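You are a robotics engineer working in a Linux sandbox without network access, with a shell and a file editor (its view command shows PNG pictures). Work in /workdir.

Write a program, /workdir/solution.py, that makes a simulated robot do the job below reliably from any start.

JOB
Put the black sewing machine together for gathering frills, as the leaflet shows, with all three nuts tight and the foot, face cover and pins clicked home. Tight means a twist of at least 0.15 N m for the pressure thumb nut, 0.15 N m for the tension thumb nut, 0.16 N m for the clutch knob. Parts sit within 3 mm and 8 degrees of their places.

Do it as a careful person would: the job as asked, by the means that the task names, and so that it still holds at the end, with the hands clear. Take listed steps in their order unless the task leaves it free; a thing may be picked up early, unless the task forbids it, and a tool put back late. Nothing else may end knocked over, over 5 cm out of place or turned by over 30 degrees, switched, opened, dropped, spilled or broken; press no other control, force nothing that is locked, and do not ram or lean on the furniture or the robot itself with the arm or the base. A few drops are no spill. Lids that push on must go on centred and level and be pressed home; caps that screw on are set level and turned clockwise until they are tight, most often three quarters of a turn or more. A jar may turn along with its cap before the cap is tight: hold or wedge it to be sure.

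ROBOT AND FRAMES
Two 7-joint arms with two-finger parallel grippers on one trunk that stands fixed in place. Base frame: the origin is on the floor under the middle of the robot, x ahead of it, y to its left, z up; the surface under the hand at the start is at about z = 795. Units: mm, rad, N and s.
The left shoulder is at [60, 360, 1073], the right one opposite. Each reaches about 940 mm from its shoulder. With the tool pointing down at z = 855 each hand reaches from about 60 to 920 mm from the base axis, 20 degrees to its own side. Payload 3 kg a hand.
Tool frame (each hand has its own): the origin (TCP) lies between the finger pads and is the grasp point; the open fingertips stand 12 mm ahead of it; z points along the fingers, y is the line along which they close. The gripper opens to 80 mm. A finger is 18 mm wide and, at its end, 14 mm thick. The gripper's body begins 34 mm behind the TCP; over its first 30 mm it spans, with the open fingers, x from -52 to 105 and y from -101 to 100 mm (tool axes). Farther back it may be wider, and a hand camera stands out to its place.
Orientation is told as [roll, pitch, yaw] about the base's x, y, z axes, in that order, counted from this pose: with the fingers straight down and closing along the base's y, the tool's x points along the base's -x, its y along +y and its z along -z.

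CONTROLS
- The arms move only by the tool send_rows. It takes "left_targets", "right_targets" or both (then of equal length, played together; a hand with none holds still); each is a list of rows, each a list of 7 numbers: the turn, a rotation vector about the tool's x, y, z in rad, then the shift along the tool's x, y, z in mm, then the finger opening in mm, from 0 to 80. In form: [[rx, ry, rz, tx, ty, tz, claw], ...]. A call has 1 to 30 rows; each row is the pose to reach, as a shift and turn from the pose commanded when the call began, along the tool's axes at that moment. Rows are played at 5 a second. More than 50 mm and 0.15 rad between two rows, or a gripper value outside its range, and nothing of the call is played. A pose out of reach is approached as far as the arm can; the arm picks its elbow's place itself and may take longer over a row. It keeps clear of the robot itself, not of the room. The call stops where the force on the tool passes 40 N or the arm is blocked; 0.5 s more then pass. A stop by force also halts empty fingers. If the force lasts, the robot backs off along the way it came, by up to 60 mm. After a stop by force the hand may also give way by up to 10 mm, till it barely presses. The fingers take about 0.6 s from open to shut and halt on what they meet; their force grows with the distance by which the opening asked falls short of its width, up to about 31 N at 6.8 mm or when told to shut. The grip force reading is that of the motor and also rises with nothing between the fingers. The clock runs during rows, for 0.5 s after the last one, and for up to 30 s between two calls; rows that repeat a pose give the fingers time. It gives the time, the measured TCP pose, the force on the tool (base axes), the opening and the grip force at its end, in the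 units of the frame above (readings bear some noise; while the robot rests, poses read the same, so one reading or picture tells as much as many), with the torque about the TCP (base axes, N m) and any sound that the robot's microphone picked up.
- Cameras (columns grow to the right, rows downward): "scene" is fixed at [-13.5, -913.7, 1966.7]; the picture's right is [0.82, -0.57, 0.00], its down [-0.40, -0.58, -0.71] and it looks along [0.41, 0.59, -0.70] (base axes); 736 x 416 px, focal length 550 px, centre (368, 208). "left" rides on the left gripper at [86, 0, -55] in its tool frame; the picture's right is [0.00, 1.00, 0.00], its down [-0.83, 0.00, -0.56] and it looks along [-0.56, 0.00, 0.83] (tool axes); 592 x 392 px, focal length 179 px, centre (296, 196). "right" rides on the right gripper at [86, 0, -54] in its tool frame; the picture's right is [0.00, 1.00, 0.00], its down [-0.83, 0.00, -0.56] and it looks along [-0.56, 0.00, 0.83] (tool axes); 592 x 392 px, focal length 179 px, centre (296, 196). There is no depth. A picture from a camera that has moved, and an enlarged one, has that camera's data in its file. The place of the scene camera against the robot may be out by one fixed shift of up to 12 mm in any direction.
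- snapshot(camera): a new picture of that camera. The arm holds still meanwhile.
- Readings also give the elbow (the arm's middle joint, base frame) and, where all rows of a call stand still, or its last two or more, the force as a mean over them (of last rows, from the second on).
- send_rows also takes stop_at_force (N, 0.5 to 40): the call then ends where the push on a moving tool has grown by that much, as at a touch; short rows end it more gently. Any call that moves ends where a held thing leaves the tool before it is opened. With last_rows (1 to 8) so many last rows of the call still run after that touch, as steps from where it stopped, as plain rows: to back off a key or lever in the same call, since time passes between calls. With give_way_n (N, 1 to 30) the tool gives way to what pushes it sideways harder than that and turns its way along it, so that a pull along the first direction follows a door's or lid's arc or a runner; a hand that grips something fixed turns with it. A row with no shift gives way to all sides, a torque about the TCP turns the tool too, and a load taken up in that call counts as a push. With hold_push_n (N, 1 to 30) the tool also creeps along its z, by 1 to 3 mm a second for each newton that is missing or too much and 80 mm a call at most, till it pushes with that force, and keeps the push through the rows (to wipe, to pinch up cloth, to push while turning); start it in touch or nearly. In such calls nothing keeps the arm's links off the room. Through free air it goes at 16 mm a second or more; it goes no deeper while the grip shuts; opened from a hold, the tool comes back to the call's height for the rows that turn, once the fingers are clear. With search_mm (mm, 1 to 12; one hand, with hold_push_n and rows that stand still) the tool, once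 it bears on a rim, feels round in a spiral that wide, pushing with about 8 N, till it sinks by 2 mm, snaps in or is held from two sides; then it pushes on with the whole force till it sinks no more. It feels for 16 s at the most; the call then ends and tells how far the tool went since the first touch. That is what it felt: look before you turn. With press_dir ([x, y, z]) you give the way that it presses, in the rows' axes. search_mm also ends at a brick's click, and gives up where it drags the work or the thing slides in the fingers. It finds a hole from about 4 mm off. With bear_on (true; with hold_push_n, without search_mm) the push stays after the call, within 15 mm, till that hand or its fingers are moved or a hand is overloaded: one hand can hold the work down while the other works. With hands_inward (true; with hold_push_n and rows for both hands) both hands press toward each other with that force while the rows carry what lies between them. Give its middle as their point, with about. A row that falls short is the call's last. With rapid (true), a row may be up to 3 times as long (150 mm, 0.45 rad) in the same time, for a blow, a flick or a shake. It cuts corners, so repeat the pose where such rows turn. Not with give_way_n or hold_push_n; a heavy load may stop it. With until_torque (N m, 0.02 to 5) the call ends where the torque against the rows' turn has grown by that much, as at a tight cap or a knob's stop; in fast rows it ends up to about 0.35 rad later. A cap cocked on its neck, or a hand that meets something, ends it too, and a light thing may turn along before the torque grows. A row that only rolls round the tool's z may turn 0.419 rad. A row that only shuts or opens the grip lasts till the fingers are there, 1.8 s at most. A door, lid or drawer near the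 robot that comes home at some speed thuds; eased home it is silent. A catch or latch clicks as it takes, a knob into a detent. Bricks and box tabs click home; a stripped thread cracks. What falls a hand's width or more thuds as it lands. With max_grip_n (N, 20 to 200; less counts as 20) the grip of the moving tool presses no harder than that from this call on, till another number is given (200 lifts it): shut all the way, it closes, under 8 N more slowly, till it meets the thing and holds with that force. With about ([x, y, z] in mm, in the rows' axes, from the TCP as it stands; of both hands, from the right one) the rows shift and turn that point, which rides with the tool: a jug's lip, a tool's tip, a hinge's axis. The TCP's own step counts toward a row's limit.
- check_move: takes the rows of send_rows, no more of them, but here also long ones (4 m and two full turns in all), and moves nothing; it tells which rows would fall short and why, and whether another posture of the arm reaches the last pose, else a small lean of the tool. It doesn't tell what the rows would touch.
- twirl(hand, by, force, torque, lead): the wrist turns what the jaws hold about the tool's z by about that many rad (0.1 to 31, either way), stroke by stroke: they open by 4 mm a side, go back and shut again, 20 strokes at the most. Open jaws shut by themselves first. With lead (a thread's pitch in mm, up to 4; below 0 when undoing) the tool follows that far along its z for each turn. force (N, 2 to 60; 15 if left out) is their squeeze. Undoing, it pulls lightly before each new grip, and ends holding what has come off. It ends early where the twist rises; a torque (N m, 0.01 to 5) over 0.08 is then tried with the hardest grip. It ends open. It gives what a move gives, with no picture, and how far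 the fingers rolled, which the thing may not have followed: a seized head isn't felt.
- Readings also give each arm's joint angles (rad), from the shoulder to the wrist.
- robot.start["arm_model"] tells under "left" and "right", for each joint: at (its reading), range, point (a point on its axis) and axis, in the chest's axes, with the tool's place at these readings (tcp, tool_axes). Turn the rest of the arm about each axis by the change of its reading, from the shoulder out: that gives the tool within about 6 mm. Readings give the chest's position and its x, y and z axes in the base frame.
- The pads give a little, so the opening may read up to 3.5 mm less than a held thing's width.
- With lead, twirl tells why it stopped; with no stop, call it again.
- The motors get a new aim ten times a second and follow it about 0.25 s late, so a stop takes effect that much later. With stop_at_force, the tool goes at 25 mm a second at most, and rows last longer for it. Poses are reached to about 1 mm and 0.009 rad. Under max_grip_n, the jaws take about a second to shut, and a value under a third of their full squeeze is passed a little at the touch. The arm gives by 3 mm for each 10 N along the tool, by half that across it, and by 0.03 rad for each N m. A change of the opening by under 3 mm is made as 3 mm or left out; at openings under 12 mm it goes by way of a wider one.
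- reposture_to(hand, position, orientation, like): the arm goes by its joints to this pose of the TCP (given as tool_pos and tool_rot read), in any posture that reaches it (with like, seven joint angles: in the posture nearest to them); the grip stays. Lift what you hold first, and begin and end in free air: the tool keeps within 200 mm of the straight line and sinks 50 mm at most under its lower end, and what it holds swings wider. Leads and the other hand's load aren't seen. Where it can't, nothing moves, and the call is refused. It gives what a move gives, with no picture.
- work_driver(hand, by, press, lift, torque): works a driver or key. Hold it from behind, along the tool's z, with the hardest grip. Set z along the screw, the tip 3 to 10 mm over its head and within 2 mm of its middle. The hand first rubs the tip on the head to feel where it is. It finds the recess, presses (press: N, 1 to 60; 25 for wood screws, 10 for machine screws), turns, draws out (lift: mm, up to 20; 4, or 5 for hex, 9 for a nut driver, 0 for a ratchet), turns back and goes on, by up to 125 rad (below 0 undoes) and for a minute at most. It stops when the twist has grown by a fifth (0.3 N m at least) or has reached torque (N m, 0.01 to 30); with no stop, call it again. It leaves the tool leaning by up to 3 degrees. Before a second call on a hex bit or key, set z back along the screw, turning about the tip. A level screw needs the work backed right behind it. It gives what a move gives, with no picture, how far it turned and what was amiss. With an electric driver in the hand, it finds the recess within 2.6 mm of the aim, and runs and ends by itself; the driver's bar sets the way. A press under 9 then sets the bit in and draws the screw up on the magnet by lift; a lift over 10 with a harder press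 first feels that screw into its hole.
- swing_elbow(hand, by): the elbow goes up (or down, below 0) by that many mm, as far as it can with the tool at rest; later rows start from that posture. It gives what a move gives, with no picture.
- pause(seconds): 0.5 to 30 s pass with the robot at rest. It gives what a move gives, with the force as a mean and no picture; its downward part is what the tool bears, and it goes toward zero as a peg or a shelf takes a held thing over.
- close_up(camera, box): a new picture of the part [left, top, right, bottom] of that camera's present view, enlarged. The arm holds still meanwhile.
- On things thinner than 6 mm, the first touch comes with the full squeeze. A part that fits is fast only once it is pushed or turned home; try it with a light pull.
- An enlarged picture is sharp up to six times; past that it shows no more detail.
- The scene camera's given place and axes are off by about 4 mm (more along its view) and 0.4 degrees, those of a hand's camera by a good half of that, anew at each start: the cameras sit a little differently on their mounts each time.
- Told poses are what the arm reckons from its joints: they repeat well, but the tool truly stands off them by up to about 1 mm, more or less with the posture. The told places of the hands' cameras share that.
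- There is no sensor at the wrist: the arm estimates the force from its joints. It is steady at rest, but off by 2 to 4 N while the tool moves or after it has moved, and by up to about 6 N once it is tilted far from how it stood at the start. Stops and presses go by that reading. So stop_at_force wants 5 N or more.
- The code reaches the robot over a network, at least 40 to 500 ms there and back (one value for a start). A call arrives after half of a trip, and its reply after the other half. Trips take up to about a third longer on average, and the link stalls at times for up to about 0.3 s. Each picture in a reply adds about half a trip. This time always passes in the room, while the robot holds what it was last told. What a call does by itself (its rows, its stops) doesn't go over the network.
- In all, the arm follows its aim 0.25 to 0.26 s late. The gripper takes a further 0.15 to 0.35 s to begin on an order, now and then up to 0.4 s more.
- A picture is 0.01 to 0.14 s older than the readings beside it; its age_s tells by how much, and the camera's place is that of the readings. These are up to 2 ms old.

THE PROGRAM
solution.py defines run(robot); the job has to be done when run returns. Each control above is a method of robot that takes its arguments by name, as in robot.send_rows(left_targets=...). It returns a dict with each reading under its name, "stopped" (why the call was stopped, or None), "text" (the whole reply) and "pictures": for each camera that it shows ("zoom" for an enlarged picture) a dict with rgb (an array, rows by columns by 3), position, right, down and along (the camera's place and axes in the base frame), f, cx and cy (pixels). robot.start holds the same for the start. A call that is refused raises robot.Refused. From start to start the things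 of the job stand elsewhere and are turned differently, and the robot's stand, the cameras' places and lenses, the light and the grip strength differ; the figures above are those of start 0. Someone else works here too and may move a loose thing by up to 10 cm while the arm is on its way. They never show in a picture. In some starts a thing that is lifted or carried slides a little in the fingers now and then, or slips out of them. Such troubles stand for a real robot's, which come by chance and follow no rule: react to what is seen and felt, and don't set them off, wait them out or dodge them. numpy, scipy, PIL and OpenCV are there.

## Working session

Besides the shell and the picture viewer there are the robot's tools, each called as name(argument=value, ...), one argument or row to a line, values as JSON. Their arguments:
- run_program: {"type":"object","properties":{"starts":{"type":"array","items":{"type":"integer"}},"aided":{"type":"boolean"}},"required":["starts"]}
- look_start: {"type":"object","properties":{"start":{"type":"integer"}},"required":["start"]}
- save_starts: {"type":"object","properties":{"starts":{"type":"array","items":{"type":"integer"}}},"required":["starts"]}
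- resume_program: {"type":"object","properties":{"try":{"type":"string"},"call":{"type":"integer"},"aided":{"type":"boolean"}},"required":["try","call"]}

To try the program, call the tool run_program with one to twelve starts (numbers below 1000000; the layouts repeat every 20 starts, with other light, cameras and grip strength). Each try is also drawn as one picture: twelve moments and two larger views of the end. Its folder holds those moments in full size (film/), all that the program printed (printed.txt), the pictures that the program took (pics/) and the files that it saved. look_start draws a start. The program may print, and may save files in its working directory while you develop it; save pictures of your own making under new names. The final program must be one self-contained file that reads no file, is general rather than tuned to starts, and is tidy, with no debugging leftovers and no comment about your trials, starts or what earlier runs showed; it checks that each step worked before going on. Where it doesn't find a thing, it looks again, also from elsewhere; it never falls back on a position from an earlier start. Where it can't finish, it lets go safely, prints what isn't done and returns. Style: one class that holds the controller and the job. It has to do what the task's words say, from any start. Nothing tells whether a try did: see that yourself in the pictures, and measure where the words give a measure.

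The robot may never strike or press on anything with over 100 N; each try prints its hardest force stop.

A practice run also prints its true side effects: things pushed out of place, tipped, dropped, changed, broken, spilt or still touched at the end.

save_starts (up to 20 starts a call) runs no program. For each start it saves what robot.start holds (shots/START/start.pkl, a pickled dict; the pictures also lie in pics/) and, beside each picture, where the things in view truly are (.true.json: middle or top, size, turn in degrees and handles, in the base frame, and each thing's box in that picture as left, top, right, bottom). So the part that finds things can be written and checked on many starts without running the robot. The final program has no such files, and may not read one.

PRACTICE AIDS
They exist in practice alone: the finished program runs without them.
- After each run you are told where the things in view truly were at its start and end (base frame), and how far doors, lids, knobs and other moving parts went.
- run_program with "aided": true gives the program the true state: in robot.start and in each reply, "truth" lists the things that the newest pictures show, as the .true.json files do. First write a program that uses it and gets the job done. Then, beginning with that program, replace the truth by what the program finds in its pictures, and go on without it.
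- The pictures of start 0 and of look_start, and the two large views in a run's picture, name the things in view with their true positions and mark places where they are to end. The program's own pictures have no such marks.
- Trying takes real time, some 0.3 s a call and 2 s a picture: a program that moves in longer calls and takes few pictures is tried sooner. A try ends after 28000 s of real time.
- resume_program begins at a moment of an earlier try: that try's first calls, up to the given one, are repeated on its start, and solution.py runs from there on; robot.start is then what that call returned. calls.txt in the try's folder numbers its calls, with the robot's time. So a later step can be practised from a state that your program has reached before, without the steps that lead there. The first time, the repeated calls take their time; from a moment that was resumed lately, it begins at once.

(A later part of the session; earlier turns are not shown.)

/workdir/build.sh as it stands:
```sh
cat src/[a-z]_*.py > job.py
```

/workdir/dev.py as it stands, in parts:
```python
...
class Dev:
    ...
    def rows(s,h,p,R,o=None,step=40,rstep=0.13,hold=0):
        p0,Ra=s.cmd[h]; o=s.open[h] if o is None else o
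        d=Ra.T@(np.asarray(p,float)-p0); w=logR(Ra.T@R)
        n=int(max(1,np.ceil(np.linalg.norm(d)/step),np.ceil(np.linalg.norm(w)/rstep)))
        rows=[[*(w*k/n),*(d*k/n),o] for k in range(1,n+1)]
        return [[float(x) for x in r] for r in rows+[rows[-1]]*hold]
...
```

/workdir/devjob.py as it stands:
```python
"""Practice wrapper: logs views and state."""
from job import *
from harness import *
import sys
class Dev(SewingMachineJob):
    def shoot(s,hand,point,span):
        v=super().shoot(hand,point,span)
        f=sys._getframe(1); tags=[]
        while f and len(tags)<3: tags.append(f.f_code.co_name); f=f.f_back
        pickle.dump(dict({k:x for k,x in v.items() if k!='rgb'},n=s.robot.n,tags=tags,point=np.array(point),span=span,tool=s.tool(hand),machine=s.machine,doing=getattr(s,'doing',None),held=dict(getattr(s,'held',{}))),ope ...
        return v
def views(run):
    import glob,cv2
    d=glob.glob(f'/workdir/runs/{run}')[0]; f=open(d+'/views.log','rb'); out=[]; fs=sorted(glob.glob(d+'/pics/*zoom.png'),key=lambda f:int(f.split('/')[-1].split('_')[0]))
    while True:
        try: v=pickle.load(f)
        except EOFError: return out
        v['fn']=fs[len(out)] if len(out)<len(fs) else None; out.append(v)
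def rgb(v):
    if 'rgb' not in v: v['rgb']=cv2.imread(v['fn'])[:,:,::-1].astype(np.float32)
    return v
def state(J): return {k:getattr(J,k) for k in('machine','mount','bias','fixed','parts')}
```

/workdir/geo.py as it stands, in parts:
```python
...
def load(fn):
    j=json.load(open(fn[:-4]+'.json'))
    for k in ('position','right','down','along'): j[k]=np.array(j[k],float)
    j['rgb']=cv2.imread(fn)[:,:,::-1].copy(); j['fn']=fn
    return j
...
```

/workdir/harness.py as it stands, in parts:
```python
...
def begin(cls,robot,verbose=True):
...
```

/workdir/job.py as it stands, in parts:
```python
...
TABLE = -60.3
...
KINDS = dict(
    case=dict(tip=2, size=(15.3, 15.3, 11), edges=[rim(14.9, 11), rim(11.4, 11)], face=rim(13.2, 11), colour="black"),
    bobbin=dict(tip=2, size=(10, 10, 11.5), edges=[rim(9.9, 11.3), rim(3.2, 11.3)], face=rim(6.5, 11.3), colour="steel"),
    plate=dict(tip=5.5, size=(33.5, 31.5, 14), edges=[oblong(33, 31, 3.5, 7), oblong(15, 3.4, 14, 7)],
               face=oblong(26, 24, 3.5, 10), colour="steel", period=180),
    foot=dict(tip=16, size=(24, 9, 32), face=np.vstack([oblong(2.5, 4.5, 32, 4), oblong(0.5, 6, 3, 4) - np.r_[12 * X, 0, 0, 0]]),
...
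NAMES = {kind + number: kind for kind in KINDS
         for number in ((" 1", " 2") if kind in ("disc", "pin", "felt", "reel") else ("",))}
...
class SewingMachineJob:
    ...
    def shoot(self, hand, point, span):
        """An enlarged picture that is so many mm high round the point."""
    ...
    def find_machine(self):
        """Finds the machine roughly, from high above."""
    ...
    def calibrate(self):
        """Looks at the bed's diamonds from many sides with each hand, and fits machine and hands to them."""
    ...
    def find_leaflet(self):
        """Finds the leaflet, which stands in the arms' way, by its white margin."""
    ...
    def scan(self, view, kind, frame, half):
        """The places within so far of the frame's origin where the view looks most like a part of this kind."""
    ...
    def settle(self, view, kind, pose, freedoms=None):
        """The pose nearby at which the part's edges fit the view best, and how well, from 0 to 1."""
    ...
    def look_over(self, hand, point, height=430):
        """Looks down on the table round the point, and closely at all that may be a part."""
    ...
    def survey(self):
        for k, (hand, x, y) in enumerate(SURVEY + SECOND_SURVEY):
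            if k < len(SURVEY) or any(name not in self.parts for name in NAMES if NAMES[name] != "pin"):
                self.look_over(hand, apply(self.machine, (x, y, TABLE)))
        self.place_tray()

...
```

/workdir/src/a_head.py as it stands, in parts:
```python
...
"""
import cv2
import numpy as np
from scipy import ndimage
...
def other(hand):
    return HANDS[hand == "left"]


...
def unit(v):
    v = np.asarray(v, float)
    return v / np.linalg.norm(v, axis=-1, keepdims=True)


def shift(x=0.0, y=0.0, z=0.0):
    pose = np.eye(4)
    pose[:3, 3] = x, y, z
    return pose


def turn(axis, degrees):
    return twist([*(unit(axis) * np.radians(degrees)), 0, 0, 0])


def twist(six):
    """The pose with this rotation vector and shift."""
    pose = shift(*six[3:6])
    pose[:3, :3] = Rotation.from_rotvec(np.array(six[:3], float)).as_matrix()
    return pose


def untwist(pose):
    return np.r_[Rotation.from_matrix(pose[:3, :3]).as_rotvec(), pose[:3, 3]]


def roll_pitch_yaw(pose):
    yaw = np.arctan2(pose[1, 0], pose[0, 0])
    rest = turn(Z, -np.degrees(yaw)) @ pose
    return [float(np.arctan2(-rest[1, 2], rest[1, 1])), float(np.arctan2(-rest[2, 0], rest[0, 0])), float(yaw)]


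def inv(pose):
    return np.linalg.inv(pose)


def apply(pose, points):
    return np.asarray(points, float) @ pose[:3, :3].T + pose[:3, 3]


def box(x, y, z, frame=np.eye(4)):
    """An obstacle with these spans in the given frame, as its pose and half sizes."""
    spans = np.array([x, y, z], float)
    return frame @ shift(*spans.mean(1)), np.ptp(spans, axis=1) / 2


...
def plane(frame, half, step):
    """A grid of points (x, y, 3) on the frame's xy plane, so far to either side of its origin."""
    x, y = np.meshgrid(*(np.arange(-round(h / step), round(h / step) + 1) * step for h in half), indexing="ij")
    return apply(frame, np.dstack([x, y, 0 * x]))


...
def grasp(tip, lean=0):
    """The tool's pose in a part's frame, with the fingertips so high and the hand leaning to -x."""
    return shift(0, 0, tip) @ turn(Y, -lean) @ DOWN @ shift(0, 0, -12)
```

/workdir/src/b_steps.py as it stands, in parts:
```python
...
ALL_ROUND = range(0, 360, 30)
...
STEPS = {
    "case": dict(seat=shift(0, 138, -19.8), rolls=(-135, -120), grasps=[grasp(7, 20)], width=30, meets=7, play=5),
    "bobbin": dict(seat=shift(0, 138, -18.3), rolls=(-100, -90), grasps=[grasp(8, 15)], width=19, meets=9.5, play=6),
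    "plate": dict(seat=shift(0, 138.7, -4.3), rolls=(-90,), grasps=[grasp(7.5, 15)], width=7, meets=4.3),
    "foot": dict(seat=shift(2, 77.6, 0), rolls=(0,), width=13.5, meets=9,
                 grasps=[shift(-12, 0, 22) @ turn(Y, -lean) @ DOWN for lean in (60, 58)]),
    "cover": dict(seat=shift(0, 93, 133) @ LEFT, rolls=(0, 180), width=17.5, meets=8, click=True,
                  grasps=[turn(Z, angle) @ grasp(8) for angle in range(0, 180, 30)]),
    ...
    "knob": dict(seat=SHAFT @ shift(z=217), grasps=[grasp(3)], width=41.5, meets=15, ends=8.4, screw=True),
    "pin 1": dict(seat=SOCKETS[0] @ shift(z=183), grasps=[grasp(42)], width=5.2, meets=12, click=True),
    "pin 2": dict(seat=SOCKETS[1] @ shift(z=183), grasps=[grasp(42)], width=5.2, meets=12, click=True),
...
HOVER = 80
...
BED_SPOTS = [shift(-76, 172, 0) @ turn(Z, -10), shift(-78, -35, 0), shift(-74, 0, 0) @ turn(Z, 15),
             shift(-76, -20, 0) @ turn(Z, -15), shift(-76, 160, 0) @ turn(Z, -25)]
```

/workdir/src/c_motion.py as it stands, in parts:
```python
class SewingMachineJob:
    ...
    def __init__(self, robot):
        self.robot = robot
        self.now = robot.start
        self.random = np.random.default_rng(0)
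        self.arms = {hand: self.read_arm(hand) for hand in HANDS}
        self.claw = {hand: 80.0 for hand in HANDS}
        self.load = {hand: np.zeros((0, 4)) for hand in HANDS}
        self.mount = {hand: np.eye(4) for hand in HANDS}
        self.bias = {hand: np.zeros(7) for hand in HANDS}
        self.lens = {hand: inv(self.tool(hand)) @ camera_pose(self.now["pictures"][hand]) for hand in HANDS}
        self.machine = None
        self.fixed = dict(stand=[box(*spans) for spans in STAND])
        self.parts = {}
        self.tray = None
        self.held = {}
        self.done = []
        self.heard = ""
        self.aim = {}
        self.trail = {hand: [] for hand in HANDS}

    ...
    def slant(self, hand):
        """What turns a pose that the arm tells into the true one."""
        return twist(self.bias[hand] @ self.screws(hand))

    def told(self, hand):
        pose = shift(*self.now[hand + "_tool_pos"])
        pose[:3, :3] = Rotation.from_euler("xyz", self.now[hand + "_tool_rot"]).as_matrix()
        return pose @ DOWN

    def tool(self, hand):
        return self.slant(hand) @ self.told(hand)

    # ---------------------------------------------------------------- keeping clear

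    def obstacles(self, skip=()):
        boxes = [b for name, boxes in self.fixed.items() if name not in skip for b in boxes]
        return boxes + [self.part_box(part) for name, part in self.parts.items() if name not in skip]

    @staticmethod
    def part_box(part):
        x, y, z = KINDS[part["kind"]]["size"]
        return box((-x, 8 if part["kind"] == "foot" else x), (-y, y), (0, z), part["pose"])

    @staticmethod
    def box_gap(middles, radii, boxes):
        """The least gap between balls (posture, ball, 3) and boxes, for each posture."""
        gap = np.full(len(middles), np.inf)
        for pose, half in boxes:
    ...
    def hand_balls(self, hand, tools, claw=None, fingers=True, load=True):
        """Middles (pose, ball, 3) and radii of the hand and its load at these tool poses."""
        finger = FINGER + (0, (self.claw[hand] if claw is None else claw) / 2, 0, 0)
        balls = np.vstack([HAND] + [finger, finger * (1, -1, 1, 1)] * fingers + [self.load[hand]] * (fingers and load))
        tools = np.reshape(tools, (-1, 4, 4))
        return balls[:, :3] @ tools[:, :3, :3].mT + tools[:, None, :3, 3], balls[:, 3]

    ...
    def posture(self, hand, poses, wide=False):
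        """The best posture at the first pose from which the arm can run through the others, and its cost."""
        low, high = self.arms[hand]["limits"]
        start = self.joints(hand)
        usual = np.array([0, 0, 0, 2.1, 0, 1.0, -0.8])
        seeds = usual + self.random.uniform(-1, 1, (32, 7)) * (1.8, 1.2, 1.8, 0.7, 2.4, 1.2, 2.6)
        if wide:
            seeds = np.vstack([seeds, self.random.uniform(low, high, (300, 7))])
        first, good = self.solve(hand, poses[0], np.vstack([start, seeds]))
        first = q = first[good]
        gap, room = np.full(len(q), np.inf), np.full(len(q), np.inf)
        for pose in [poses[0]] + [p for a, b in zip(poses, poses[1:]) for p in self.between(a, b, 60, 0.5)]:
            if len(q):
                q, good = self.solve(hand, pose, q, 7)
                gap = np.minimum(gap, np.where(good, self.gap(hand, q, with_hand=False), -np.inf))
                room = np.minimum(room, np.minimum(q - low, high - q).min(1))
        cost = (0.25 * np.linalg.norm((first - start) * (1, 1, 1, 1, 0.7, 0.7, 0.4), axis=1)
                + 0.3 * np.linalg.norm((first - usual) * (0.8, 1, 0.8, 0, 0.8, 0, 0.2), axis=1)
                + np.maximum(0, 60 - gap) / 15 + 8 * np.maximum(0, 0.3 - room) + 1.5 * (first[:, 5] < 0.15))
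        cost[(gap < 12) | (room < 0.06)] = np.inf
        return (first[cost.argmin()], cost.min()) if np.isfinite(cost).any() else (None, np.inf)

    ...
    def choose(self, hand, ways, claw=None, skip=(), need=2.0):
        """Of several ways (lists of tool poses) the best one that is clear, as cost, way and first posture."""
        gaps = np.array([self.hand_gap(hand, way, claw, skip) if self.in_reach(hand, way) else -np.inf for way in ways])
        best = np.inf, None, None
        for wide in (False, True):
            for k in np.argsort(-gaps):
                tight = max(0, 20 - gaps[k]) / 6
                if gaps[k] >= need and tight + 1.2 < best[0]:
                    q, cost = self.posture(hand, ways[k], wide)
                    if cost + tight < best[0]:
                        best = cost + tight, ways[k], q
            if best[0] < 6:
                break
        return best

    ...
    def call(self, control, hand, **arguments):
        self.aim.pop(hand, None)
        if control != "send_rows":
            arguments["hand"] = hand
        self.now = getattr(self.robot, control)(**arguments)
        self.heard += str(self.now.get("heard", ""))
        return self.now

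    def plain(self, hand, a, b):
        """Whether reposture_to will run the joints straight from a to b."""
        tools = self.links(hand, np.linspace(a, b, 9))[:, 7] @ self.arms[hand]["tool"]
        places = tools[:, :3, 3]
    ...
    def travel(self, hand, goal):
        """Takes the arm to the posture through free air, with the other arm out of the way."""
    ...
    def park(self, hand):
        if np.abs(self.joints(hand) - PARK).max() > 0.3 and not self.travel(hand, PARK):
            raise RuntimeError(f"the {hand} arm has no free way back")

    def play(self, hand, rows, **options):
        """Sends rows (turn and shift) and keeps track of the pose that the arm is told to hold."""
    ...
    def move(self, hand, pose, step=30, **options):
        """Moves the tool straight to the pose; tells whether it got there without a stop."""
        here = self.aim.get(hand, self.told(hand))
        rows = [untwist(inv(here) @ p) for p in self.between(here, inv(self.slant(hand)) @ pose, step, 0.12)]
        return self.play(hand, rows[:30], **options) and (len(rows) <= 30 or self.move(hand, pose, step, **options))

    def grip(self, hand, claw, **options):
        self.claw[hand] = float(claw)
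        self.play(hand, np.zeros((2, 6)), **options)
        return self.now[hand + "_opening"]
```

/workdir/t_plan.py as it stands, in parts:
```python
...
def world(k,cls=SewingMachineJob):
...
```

```bash
cd /workdir; python3 - <<'E'
import re
s=open('src/a_head.py').read()
s=s.replace('import cv2\n','from contextlib import contextmanager\n\nimport cv2\n',1)
open('src/a_head.py','w').write(s)
s=open('src/c_motion.py').read()
s=s.replace('''        self.machine = None
''','''        self.doubt = {hand: 0 for hand in HANDS}
        self.machine = None
''',1)
s=s.replace('''    @staticmethod
    def part_box(part):''','''    @contextmanager
    def supposing(self, **changes):
        """For a while, parts stand elsewhere in the map, or with None are gone from it."""
        parts = self.parts
        self.parts = {name: part for name, part in parts.items() if name not in changes}
        self.parts.update({name: dict(kind=NAMES[name], pose=pose) for name, pose in changes.items() if pose is not None})
        try:
            yield
        finally:
            self.parts = parts

    @staticmethod
    def part_box(part):''',1)
s=s.replace('''                + np.maximum(0, 60 - gap) / 15 + 8 * np.maximum(0, 0.3 - room) + 1.5 * (first[:, 5] < 0.15))
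        cost[(gap < 12) | (room < 0.06)] = np.inf''','''                + np.maximum(0, 60 - gap) / 15 + np.maximum(0, 14 - gap) + 8 * np.maximum(0, 0.3 - room)
                + 1.5 * (first[:, 5] < 0.15))
        cost[(gap < 0) | (room < 0.05)] = np.inf''',1)
s=s.replace('''            for k in np.argsort(-gaps):
''','''            for k in np.argsort(-gaps)[:40]:
''',1)
s=s.replace('''        self.heard += str(self.now.get("heard", ""))
        return self.now
''','''        self.heard += str(self.now.get("heard", ""))
        if hand in self.held and self.now[hand + "_opening"] < STEPS[self.held[hand][0]]["width"] - 3.5:
            self.let_go(hand, None)
            raise RuntimeError("it slipped out of the fingers")
        return self.now
''',1)
s=s.replace('''    def grip(self, hand, claw, **options):''','''    def slide(self, hand, vector, step=30, **options):
        """Shifts the tool by the vector, in rows of so many mm; tells whether it got there without a stop."""
        return self.move(hand, shift(*vector) @ self.slant(hand) @ self.aim.get(hand, self.told(hand)), step, **options)

    def reach(self, hand, pose, step=30):
        """Moves the tool to the pose and takes out what it then misses by."""
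        if not self.move(hand, pose, step):
            raise RuntimeError(f"the {hand} hand met something")
        miss = untwist(inv(self.tool(hand)) @ pose)
        if 0.25 < np.linalg.norm(miss * (30, 30, 0, 1, 1, 1)) < 4:
            self.play(hand, [miss])

    def press(self, hand, way, force, rows=10, **options):
        """Presses along the way with this force for so many rows."""
        way = self.tool(hand)[:3, :3].T @ way
        self.play(hand, np.zeros((rows, 6)), hold_push_n=force, press_dir=way.tolist(), **options)

    def grip(self, hand, claw, **options):''',1)
open('src/c_motion.py','w').write(s)
E
cat > src/f_plan.py <<'E'

    # ---------------------------------------------------------------- choosing how to carry a part

    @staticmethod
    def open_width(name):
        return STEPS[name]["width"] + 14

    def seat(self, name):
        return self.machine @ STEPS[name]["seat"]

    def plan_pick(self, hand, name, hold, pose=None):
        """How the hand gets this hold on the part, which may stand at another pose: cost, way and posture."""
        pose = self.parts[name]["pose"] if pose is None else pose
        turns = range(0, 360, KINDS[NAMES[name]].get("period", 30 if hold[2, 2] < -0.99 else 15))
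        low = name == "foot" and hold[2, 2] > -0.6
        back = pose @ shift(-45, 0, 45) @ inv(pose) if low else shift(z=HOVER)
        ways = [[back @ pose @ turn(Z, angle) @ hold, pose @ turn(Z, angle) @ hold] for angle in turns]
        on_bed = pose[2, 3] > self.machine[2, 3] - 5
        with self.supposing(**{name: pose}):
            return self.choose(hand, ways, self.open_width(name), [name, "room", "tray"] + ["machine"] * bool(on_bed))

    def plan_fit(self, hand, name, hold):
        """How the hand takes the part to its seat with this hold: cost, way and posture."""
        step, seat, ways = STEPS[name], self.seat(name), []
        for roll in step.get("rolls", ALL_ROUND):
            home = seat @ shift(z=step.get("ends", 0)) @ turn(Z, roll) @ hold
            if name == "foot":
                ways.append([seat @ shift(-70, 0, 25) @ hold, seat @ shift(-45, 0, 2) @ hold, seat @ shift(-7, 0, 0) @ hold])
            else:
                stroke = [home @ turn(Z, angle) for angle in (85, 170)] * step.get("screw", False)
                ways.append([shift(*seat[:3, 2] * (step["meets"] + 25)) @ home, home, *stroke])
        with self.supposing(**{name: None}):
            return self.choose(hand, ways, step["width"] + 6, ["machine", *self.done], need=0)

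    def takers(self, name):
        """The hands and holds that can take the part to its seat, each with its cost, the best first."""
        takers = [(self.plan_fit(hand, name, hold)[0] + self.doubt[hand], hand, hold)
                  for hand in HANDS for hold in STEPS[name]["grasps"]]
        return sorted((taker for taker in takers if np.isfinite(taker[0])), key=cheapest)

    def givers(self, name):
        """The hands and holds that can take the part away from where it is, the best first."""
        tip, givers = KINDS[NAMES[name]]["tip"], []
        for leans in ((0,), (15, -15), (30, -30), (45, -45), (-55,)):
            holds = [grasp(tip + 9 * np.sin(np.radians(abs(lean))) * (tip < 9), lean) for lean in leans]
            if name == "cover":
                holds = [turn(Z, angle) @ hold for hold in holds for angle in range(0, 180, 30)]
            if name in ("plate", "foot") and leans[0]:
                holds += [shift(z=tip) @ turn(X, side) @ shift(z=-tip) @ hold for hold in holds for side in (-10, 10)]
            givers += [(self.plan_pick(hand, name, hold)[0] + self.doubt[hand] + abs(leans[0]) / 30, hand, hold)
                       for hand in HANDS for hold in holds]
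            if min(givers, key=cheapest)[0] < 7 and (leans[0] or name != "foot"):
                break
        return sorted((giver for giver in givers if np.isfinite(giver[0])), key=cheapest)

    def free_spots(self, name):
        """Poses on the table at which the part has room, the middle between the arms first."""
        places = plane(self.machine @ shift(0, -60, TABLE), (225, 500), 25).reshape(-1, 3)
        radius = np.hypot(*KINDS[NAMES[name]]["size"][:2])
        keep_free = [box(*spans, self.machine) for spans in WORKING_ROOM]
        room = self.box_gap(places[:, None] + 5 * Z, radius, self.obstacles([name, "room"]) + keep_free)
        cost = np.linalg.norm(places[:, :2] - (430, 0), axis=1) + 6 * np.maximum(0, 70 - room)
        cost[(room < 25) | (apply(inv(self.machine), places)[:, 0] < radius - 230)] = np.inf
        spots = []
        for k in np.argsort(cost)[:np.isfinite(cost).sum()]:
            if len(spots) < 10 and all(np.linalg.norm(places[k] - spot) > 60 for spot in spots):
                spots.append(places[k])
        return [shift(*spot) @ turn(Z, yaw) for spot in spots for yaw in range(0, KINDS[NAMES[name]].get("period", 1), 45)]

    def plan_relay(self, name, takers, givers, limit=np.inf):
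        """The hand, hold and spot by which the part gets to where one of the takers can have it."""
        best = limit, None
        spots = [self.machine @ spot for spot in BED_SPOTS] * (name == "foot") + self.free_spots(name)
        for spot in spots:
            onward = min(fit + self.plan_pick(hand, name, hold, spot)[0] for fit, hand, hold in takers[:4])
            for cost, hand, hold in givers[:8]:
                if cost + onward < best[0]:
                    there = self.plan_pick(hand, name, hold, spot)[0] / 2
                    best = min(best, (cost + there + onward, (hand, hold, spot)), key=cheapest)
            if best[1] and best[0] < givers[0][0] + takers[0][0] + 8:
                break
        return best[1]

    def plan(self, name):
        """The hand and hold that take the part on, and the spot where it is to be taken anew, if it must be."""
        takers = self.takers(name)
        if not takers:
            raise RuntimeError("no arm reaches its seat")
        cost, *direct = min(((fit + self.plan_pick(hand, name, hold)[0], hand, hold, None)
                             for fit, hand, hold in takers), key=cheapest)
        relay = cost > takers[0][0] + 7 and self.plan_relay(name, takers, self.givers(name), cost)
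        if not relay and not np.isfinite(cost):
            raise RuntimeError("no arm can take it")
        return relay or direct

    def troublesome(self, name):
        """Whether the part stands in the hands' way to the foot's seat, or will be hard to get at later."""
        if name == "foot":
            return False
        hold, seat = STEPS["foot"]["grasps"][0], self.seat("foot")
        balls = self.hand_balls("left", [seat @ shift(x, 0, 0) @ hold for x in (-45, -25, -7)], 20, load=False)
        if self.box_gap(*balls, [self.part_box(self.parts[name])]).min() < 8:
            return True
        earlier = list(STEPS)[:list(STEPS).index(name)]
        with self.supposing(**{step: self.seat(step) for step in earlier}):
            later = self.givers(name)
        return not later or later[0][0] > 7 and self.givers(name)[0][0] < later[0][0] - 2
E
python3 - <<'E'
s=open('/workdir/src/b_steps.py').read()
s=s.replace('''             shift(-76, -20, 0) @ turn(Z, -15), shift(-76, 160, 0) @ turn(Z, -25)]
''','''             shift(-76, -20, 0) @ turn(Z, -15), shift(-76, 160, 0) @ turn(Z, -25), shift(-70, 120, 0), shift(-70, 40, 0)]
# Where no part is put down: before the needle and under the hand wheel.
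WORKING_ROOM = [((-200, -100), (50, 105), (TABLE, 0)), ((-70, 70), (-240, -190), (TABLE, 0))]
''')
open('/workdir/src/b_steps.py','w').write(s)
E
cat > t_plan.py.new <<'E'
if __name__=='__main__':
  for k in map(int,sys.argv[1:]):
    J=world(k); out=[]; t=time.time()
    def lean(hold): return '%d'%np.degrees(np.arccos(-hold[2,2]))
    for n in STEPS:
        if n in J.parts and J.troublesome(n):
            with J.supposing(**{m:None for m in J.parts}): tk=J.takers(n)
            g=J.givers(n); r=J.plan_relay(n,tk,g) if g else None
            out.append(f'[{n} '+(f'{r[0][0]}{lean(r[1])} {g[0][0]:.0f}]' if r else 'STUCK]'))
            if r: J.parts[n]['pose']=r[2]
    out.append(f'({time.time()-t:.0f}s)')
    for n in STEPS:
        if n in J.parts:
          try:
            h,hold,spot=J.plan(n); s=h[0]+(lean(hold)+'/%.0f'%J.plan_pick(h,n,hold)[0] if spot is not None else '')
            if spot is not None:
                J.parts[n]['pose']=spot; h,hold,sp2=J.plan(n); s+='>'+h[0]+('!!' if sp2 is not None else '')
            c=J.plan_fit(h,n,hold)[0]; p=J.plan_pick(h,n,hold)[0]
            out.append(f"{n[:4]}:{s}{p:.0f}+{c:.0f}") if '>' in s and n!='washer' or max(c,p)>7 else 0
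          except RuntimeError as e: out.append(f'**{n}: {e}**')
        J.done.append(n); J.parts[n]=dict(kind=NAMES[n],pose=J.machine@STEPS[n]['seat'],score=9)
    print(k,J.machine[:2,3].round(),' '.join(out),round(time.time()-t),flush=True)
E
sed -i "/^if __name__/,\$d" t_plan.py; cat t_plan.py.new >> t_plan.py; rm t_plan.py.new; sh build.sh
export OMP_NUM_THREADS=1; (timeout 560 python3 t_plan.py 0 2 4 6 8 10 12 14 16 18 > o1.txt 2>&1 &) ; timeout 560 python3 t_plan.py 1 3 5 7 9 11 13 15 17 19 > o2.txt 2>&1; sleep 5; cat o1.txt o2.txt
```

```text
0 [541.  70.] (6s) foot:r17/2>l3+4 long:l15/4>l1+1 pres:r15/4>l1+0 30
2 [539. 169.] (8s) foot:r17/1>l2+6 disc:l2+7 long:r15/1>l1+1 43
4 [640. -29.] [short_spring r15 3] [pressure_nut STUCK] (7s) **pressure_nut: no arm can take it** reel:r15/6>r1+0 27
6 [541.  24.] [long_spring r15 2] (6s) foot:r15/1>l4+4 shor:l15/1>l1+1 pres:l15/1>l1+0 25
8 [490. 421.] (6s) foot:l17/2>l2+5 pres:r15/4>l1+0 24
10 [440.  70.] (7s) foot:r17/3>l5+6 41
12 [441. -33.] [reel 1 r29 5] (17s) foot:r0/1>l5+5 shor:r15/6>l1+1 long:r15/3>l1+1 pres:r15/2>r4+0 54
14 [487.  23.] [reel 1 r29 7] (26s) foot:r15/1>r!!1+inf shor:l15/2>l1+2 long:r15/5>l1+1 pres:r15/2>l1+0 72
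16 [636.  71.] (3s) foot:l15/2>r2+6 15
1 [489. 123.] (5s) plat:l17/2>l3+4 foot:r17/2>l3+5 disc:l0/2>r1+4 disc:l0/2>r1+3 reel:r29/2>l1+0 37
3 [639. -80.] [bobbin STUCK] [reel 1 r29 10] (17s) **bobbin: no arm can take it** foot:l15/1>l3+6 pin :l0/1>r1+1 felt:l0/1>r1+3 33
5 [589. -79.] (5s) plat:l31/5>l1+4 22
7 [ 538. -129.] [pressure_nut l15 3] (6s) foot:l17/1>l2+6 reel:r15/4>r1+0 22
9 [440. -30.] [plate r0 1] (10s) foot:r0/1>l5+6 shor:r15/1>l4+1 36
11 [538. 269.] (4s) foot:r17/1>r3+5 disc:l2+8 disc:l2+7 **short_spring: no arm reaches its seat** reel:r29/2>l1+0 33
13 [486. 121.] [pressure_nut r0 4] (6s) foot:r17/2>l3+5 disc:l0/2>r1+4 disc:l0/2>r1+3 tens:r15/4>r1+2 45
15 [443.  69.] (8s) foot:r15/2>l3+5 43
17 [591. 217.] [long_spring r15 3] (10s) reel:r0/1>l1+0 31
19 [638.  67.] [pressure_nut STUCK] [reel 1 STUCK] (14s) **pressure_nut: no arm can take it** **reel 1: no arm can take it** 34
```

```bash
cd /workdir; pgrep -fa t_plan; tail -2 o1.txt | cut -c1-200; wc -l src/*.py; grep -n "def " src/f_plan.py; grep -n "def slide\|def reach\|def press\|def supposing" src/c_motion.py
```

```text
16 [636.  71.] (3s) foot:l15/2>r2+6 15
18 [640. -27.] [long_spring STUCK] (6s) foot:l15/1>l3+4 shor:r15/4>r1+1 **long_spring: no arm can take it** pres:r15/3>l1+1 25
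  129 src/a_head.py
   38 src/b_const.py
   31 src/b_kinds.py
   37 src/b_steps.py
  361 src/c_motion.py
  183 src/d_eyes.py
  157 src/e_parts.py
  107 src/f_plan.py
 1043 total
5:    def open_width(name):
8:    def seat(self, name):
11:    def plan_pick(self, hand, name, hold, pose=None):
22:    def plan_fit(self, hand, name, hold):
35:    def takers(self, name):
41:    def givers(self, name):
56:    def free_spots(self, name):
70:    def plan_relay(self, name, takers, givers, limit=np.inf):
84:    def plan(self, name):
96:    def troublesome(self, name):
112:    def supposing(self, **changes):
341:    def slide(self, hand, vector, step=30, **options):
345:    def reach(self, hand, pose, step=30):
353:    def press(self, hand, way, force, rows=10, **options):
```

```bash
cd /workdir; cat > src/g_hands.py <<'E'

    # ---------------------------------------------------------------- taking and putting down

    def sight(self, hand, name, reach):
        """Looks for the part within so far of its place in the map; tells whether it is there."""
        kind, pose = self.parts[name]["kind"], self.parts[name]["pose"]
        x, y, z = KINDS[kind]["size"]
        view = self.shoot(hand, apply(pose, (0, 0, z / 2)), 2 * (max(x, y) + reach) + 10)
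        guesses = [pose] + [found for _, found in self.scan(view, kind, pose, (reach, reach))[:2]]
        score, found = max((self.settle(view, kind, guess) for guess in guesses), key=cheapest)
        if score < 0.3:
            return False
        turns = [found @ turn(Z, angle) for angle in range(0, 360, KINDS[kind].get("period", 360))]
        self.parts[name] = dict(kind=kind, pose=max(turns, key=lambda other: other[:3, 0] @ pose[:3, 0]), score=score)
        return True

    def bring(self, hand, plan):
        """Takes the hand to the start of a planned way, and gives that way."""
        _, way, q = plan
        if way is None or not self.travel(hand, q):
            raise RuntimeError(f"the {hand} arm has no free way there")
        return way

    def pick(self, hand, name, hold):
        """Takes the part with this hold and lifts it."""
        plan = self.plan_pick(hand, name, hold)
        self.grip(hand, self.open_width(name))
        over, goal = self.bring(hand, plan)
        back, planned = over[:3, 3] - goal[:3, 3], self.parts[name]["pose"]
        for share, reach in ((1, 25), (0.45, 3)):
            if share < 1:
                self.reach(hand, shift(*back * share) @ goal)
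            if KINDS[NAMES[name]]["size"][2] < 50 and not self.sight(hand, name, reach):
                self.reach(hand, over)
                self.last_seen[name] = self.parts.pop(name)["pose"]
                raise RuntimeError("it is not where it was")
            goal, planned = self.parts[name]["pose"] @ inv(planned) @ goal, self.parts[name]["pose"]
            if np.linalg.norm(goal[:3, 3] + back - over[:3, 3]) > 6:
                self.reach(hand, over)
                raise RuntimeError("it has been moved")
        down = self.move(hand, goal, 4, stop_at_force=10)
        if down:
            self.reach(hand, goal)
        if not down or abs(self.grip(hand, 0) - STEPS[name]["width"]) > 3:
            self.grip(hand, self.open_width(name))
            self.reach(hand, over)
            raise RuntimeError("the fingers did not get it")
        miss = untwist(inv(goal) @ self.tool(hand)) * (0, 1, 0, 1, 0, 1)
        self.take(hand, name, hold @ twist(miss))
        self.slide(hand, 8 * Z, 4)
        self.slide(hand, back - 8 * Z, 15)

    def take(self, hand, name, hold):
        """Enters in the map that the hand has the part, in this hold."""
        self.parts.pop(name, None)
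        self.held[hand] = name, hold
        edges = KINDS[NAMES[name]]["edges"][0][::3, :3]
        points = apply(inv(hold), np.vstack([edges, edges * (1, 1, 0)]))
        self.load[hand] = np.c_[points, np.full(len(points), 10 if name == "wheel" else 4)]

    def carried(self, hand):
        """The pose of the part that the hand holds."""
        return self.tool(hand) @ inv(self.held[hand][1])

    def let_go(self, hand, pose):
        """Enters in the map that the hand's part is now at the pose, or with None that it is lost."""
        self.last_seen[self.held[hand][0]] = self.carried(hand)
        name, _ = self.held.pop(hand)
        self.load[hand] = np.zeros((0, 4))
        if pose is not None:
            self.parts[name] = dict(kind=NAMES[name], pose=pose, score=1)

    def release(self, hand, pose, away):
        """Opens the fingers round the part, which stays at the pose, and draws the hand back."""
        name = self.held[hand][0]
        self.let_go(hand, pose)
        self.grip(hand, STEPS[name]["width"] + (5 if name in ("case", "bobbin") else 9))
        self.slide(hand, 10 * unit(away), 5)
        self.slide(hand, away - 10 * unit(away), 20)

    def put_down(self, hand, spot):
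        name, hold = self.held[hand]
        over, goal = self.bring(hand, self.plan_pick(hand, name, hold, spot))
        self.check_hold(hand)
        self.reach(hand, shift(z=7) @ goal @ inv(hold) @ self.held[hand][1])
        self.slide(hand, -9 * Z, 1, stop_at_force=6)
        there = self.carried(hand)
        pose = shift(*there[:2, 3], spot[2, 3]) @ turn(Z, np.degrees(roll_pitch_yaw(there)[2]))
        self.release(hand, pose, over[:3, 3] - goal[:3, 3])

    def check_hold(self, hand):
        """Looks at the part in the fingers."""
        name, hold = self.held[hand]
        x, y, z = KINDS[NAMES[name]]["size"]
        self.shoot(hand, apply(self.carried(hand), (0, 0, z / 2)), max(2 * x, z) + 25)

    # ---------------------------------------------------------------- fitting

    def depth(self, hand):
        """How far the held part still is from its seat, along its way in."""
        name = self.held[hand][0]
        return (self.carried(hand)[:3, 3] - self.seat(name)[:3, 3]) @ self.way_out(name)

    def way_out(self, name):
        return -self.seat(name)[:3, 0] if name == "foot" else self.seat(name)[:3, 2]

    def fit(self, hand):
        """Takes the held part to its seat, makes it fast there and lets go."""
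        name, hold = self.held[hand]
        step, out = STEPS[name], self.way_out(name)
        way = self.bring(hand, self.plan_fit(hand, name, hold))
        self.check_hold(hand)
        ends, home = step.get("ends", 0), way[1] @ inv(hold) @ self.held[hand][1]
        if name == "foot":
            self.reach(hand, home)
            home = self.seat(name) @ shift(-ends, 0, 0.4) @ self.held[hand][1]
        self.reach(hand, shift(*out * (step["meets"] + 4 - ends)) @ home, 15)
        self.heard = ""
        self.insert(hand)
        if step.get("click"):
            self.press(hand, -out, 26, 12)
            if "snap" not in self.heard:
                raise RuntimeError("it did not click home")
        if step.get("screw"):
            self.screw(hand)
        self.release(hand, self.seat(name), out * ((way[0][:3, 3] - self.tool(hand)[:3, 3]) @ out))
        if name == "foot":
            self.push_foot_home(hand)
        self.shoot(hand, apply(self.seat(name), (0, 0, 5)), 2 * max(KINDS[NAMES[name]]["size"]) + 30)
        self.done.append(name)

    def insert(self, hand):
        """Feels the held part into its hole or onto its stud."""
        name = self.held[hand][0]
        step, out = STEPS[name], self.way_out(name)
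        ends = step.get("ends", 0)
        enough = ends + step.get("play", 2)
        beyond = 0 if name.startswith(("felt", "foot")) else 1.5
        for search in (0, 3, 5):
            if search:
                self.press(hand, -out, 10, search_mm=search)
            self.slide(hand, -out * (self.depth(hand) - ends + beyond), 1.5, stop_at_force=10)
            if self.depth(hand) < enough:
                return
        raise RuntimeError("it does not go in")

    def screw(self, hand):
        """Turns the held nut until it is tight."""
        name, hold = self.held.pop(hand)
        for _ in range(4):
            rolled = self.call("twirl", hand, by=25, force=15, torque=0.25, lead=1.0)["fingers rolled"]
            self.claw[hand] = self.now[hand + "_opening"]
            if rolled < 24:
                break
        self.held[hand] = name, hold

    def push_foot_home(self, hand):
        """Pushes the foot, which sits loosely on its peg, with the shut fingers until it clicks."""
        seat, hold = self.seat("foot"), STEPS["foot"]["grasps"][0]
        self.grip(hand, 0)
        self.reach(hand, seat @ shift(-22, 0, 1) @ hold, 15)
        self.slide(hand, 14 * seat[:3, 0], 1.5, stop_at_force=10)
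        self.press(hand, seat[:3, 0], 26, 15)
        self.move(hand, seat @ shift(-45, 0, 2) @ hold, 10)
        self.move(hand, seat @ shift(-70, 0, 25) @ hold)
        if "snap" not in self.heard:
            raise RuntimeError("it did not click home")
E
cat > src/h_job.py <<'E'

    # ---------------------------------------------------------------- the job

    def search(self, name):
        """Looks for a part that is not in the map: round where it was last, then everywhere."""
        places = [apply(self.machine, (x, y, TABLE)) for _, x, y in SURVEY + SECOND_SURVEY]
        if name in self.last_seen:
            last = np.r_[self.last_seen[name][:2, 3], places[0][2]]
            places = [last] + sorted(places, key=lambda place: np.linalg.norm(place - last))
        for place in places:
            self.look_over(HANDS[bool(place[1] < 40)], place)
            if name in self.parts:
                return
        raise RuntimeError("it was not found")

    def advance(self, name):
        """Does the next thing that the part needs."""
        holder = next((hand for hand in self.held if self.held[hand][0] == name), None)
        if holder:
            self.back_off(holder)
            self.put_down(holder, self.free_spots(name)[0])
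        elif name not in self.parts:
            self.search(name)
        else:
            hand, hold, spot = self.plan(name)
            self.pick(hand, name, hold)
            if spot is None:
                self.fit(hand)
            else:
                self.put_down(hand, spot)

    def back_off(self, hand):
        name = self.held[hand][0]
        if np.linalg.norm(self.carried(hand)[:3, 3] - self.seat(name)[:3, 3]) < STEPS[name]["meets"] + 20:
            self.slide(hand, self.way_out(name) * (STEPS[name]["meets"] + 25 - self.depth(hand)), 5)

    def make_room(self, name):
        with self.supposing(**dict.fromkeys(self.parts)):
            takers = self.takers(name)
        givers = self.givers(name)
        relay = takers and givers and self.plan_relay(name, takers, givers)
        if relay:
            self.pick(relay[0], name, relay[1])
            self.put_down(relay[0], relay[2])

    def persist(self, name, action, finished):
        for _ in range(7):
            if finished():
                return
            try:
                action(name)
            except RuntimeError as trouble:
                print(f"{name}: {trouble}")
        if not finished():
            raise RuntimeError(f"the {name} could not be fitted")

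    def work(self):
        self.find_machine()
        self.calibrate()
        self.find_leaflet()
        self.survey()
        for name in STEPS:
            if name in self.parts and self.troublesome(name):
                try:
                    self.make_room(name)
                except RuntimeError as trouble:
                    print(f"{name}: {trouble}")
        for name in STEPS:
            self.persist(name, self.advance, lambda: name in self.done)
        for hand in HANDS:
            self.park(hand)
E
python3 - <<'E'
s=open('/workdir/src/c_motion.py').read()
s=s.replace("        self.held = {}\n","        self.last_seen = {}\n        self.held = {}\n",1)
open('/workdir/src/c_motion.py','w').write(s)
s=open('/workdir/src/b_steps.py').read()
s=s.replace('width=13.5, meets=9,','width=13.5, meets=10, ends=6, play=1.5,')
s=s.replace('meets=8, click=True','meets=8, play=5, click=True').replace('meets=12, click=True','meets=12, play=5, click=True')
open('/workdir/src/b_steps.py','w').write(s)
E
grep -h -A7 "PICK face\|PICK pin1" runs/015_start0/printed.txt runs/01[346]*/printed.txt | head -5; grep -h -B5 "heard: snap" runs/*/printed.txt | cut -c1-150 | head -24
```

```text
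      KEYS {'stopped in row 7 (left hand)': "the force on the tool changed by as much as was asked; the commanded pose now lies on the row's line, as 
      >> stopped in row 7 (left hand): force; 
   depth 15.2
  #127 214.3 send_r l p=[0.5, 126.8, 133.6] F=[-6.1, 26.3, 5.6] M=[-0.31, -0.09, -0.25] o=0.0/23.9 {'hold_push_n': 26, 'press_dir': [-0.0, 0.0, 1.0]} 
      KEYS {'left_mean force': [-6.03, 23.88, 4.76], 'right_mean force': [-0.46, -0.05, -0.1], 'heard': 'snap'}
      >> heard: snap
--
right_joint angles: [0.002, -0.902, 0.0, 2.201, -0.002, 1.798, -0.002]
right_elbow: [-137.1, -359.9, 1334.0]
left joints allow a turn about the tool's z of: [4.014, -1.571]
chest position: [-0.3, 0.7, 1072.9]
chest axes: [[1.0, 0.0, 0.0003], [0.0, 1.0, -0.0007], [-0.0003, 0.0007, 1.0]]
heard: snap
--
BRING 0.38621050121505507 [ 0.42  0.06  0.15  1.98 -0.01  1.1   0.58]
   pic 14
  #15 24.4 send_r l p=[0.6, -16.4, 250.7] F=[-0.3, -0.8, 0.2] M=0.11 o=4.9/33.9 STOP 6 
   depth 13.7
  #16 28.2 send_r l p=[2.6, -16.6, 243.7] F=[-2.7, 3.4, 26.8] M=0.13 o=4.9/33.8  26 [-0.0, -0.0, 1.0] 
      >> heard: snap
--
BRING 0.3460021483267245 [ 0.33  0.19  0.36  1.83 -0.07  1.14  0.71]
   pic 33
  #34 57.3 send_r l p=[-0.1, -84.2, 249.9] F=[-0.6, 1.2, -0.9] M=0.23 o=4.9/34.5 STOP 6 
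```

```bash
cd /workdir; python3 - <<'E'
s=open('devjob.py').read()
s=s.replace('''def views(run):''','''    def say(s,*a): print(f"#{s.robot.n} {s.now['time']:.0f}s",*a)
    def M(s,p): return apply(inv(s.machine),p[:3,3]).round(1).tolist()
    def advance(s,name):
        s.doing=name; return super().advance(name)
    def make_room(s,name):
        s.doing=name; s.say('make_room',name); return super().make_room(name)
    def survey(s):
        super().survey(); pickle.dump(state(s),open('map.pkl','wb'))
        s.say('survey',s.machine[:3,3].round(1),'missing',[n for n in NAMES if n not in s.parts],'low',{n:round(float(p['score']),2) for n,p in s.parts.items() if p['score']<0.55})
    def pick(s,hand,name,hold):
        s.notes=[]; at=s.M(s.parts[name]['pose'])
        try: return super().pick(hand,name,hold)
        finally: s.say('pick',name,hand[0],f'lean{np.degrees(np.arccos(-hold[2,2])):.0f}',at,*s.notes,'o',s.now[hand+'_opening'])
    def sight(s,hand,name,reach):
        a=s.parts[name]['pose']; ok=super().sight(hand,name,reach); b=s.parts[name]
        s.notes.append(f"[{b['score']:.2f} {np.linalg.norm(a[:3,3]-b['pose'][:3,3]):.1f}]" if ok else '[gone]'); return ok
    def put_down(s,hand,spot):
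        name=s.held[hand][0]; super().put_down(hand,spot); s.say('   put',name,s.M(s.parts[name]['pose']))
    def call(s,control,hand,**k):
        r=super().call(control,hand,**k)
        if getattr(s,'fitting',None) and ('stop_at_force' in k or 'hold_push_n' in k or control=='twirl'):
            n,hold=s.fitting; P=inv(s.seat(n))@s.tool(hand)@inv(hold); F=s.seat(n)[:3,:3].T@r[hand+'_ft_force']
            s.notes.append(('S%d'%k['search_mm'] if 'search_mm' in k else 'P' if 'hold_push_n' in k else 'T%.1f'%r['fingers rolled'] if control=='twirl' else 'stop' if r['stopped'] else 'free')+'(%.1f %.1f %.1f|%.0f %.0f %.0f)'%(*P[:3,3],*F)+r.get('heard',''))
        elif r.get('heard') or r['stopped']: s.say('      >>',control,hand,r['stopped'] and r['stopped'][:90],r.get('heard',''),s.M(s.tool(hand)))
        return r
    def fit(s,hand):
        s.notes=[]; s.fitting=s.held[hand]
        try: return super().fit(hand)
        finally: s.say('   fit',s.fitting[0],hand[0],*s.notes); s.fitting=None
def views(run):''')
open('devjob.py','w').write(s)
E
cat > solution.py <<'E'
import sys; sys.path.append('/workdir')
from devjob import *
import traceback
def run(robot):
    J=begin(Dev,robot,0)
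    def persist(name,action,finished):
        for _ in range(5):
            if finished(): return
            try: action(name)
            except RuntimeError as e: J.say('!!',name,e)
        if not finished():
            J.say('GAVE UP',name)
            for h in list(J.held): J.back_off(h); J.put_down(h,J.free_spots(name)[0])
    J.persist=persist
    try: J.work()
    except Exception: traceback.print_exc(file=sys.stdout)
    J.say('end; not done',[n for n in STEPS if n not in J.done])
E
sh build.sh; python3 -c "import job"; python3 - <<'E'
s=open('/workdir/src/g_hands.py').read()
s=s.replace('''            if KINDS[NAMES[name]]["size"][2] < 50 and not self.sight(hand, name, reach):''','''            if NAMES[name] == "pin":
                self.shoot(hand, apply(planned, (0, 0, 35)), 90)
            elif not self.sight(hand, name, reach):''')
open('/workdir/src/g_hands.py','w').write(s)
s=open('/workdir/src/b_steps.py').read()
s=s.replace('meets=8, play=5, click=True','meets=8, play=6, click=True').replace('meets=12, play=5, click=True','meets=19, play=16, click=True')
open('/workdir/src/b_steps.py','w').write(s)
E
sh build.sh
```

```text
(no output)
```

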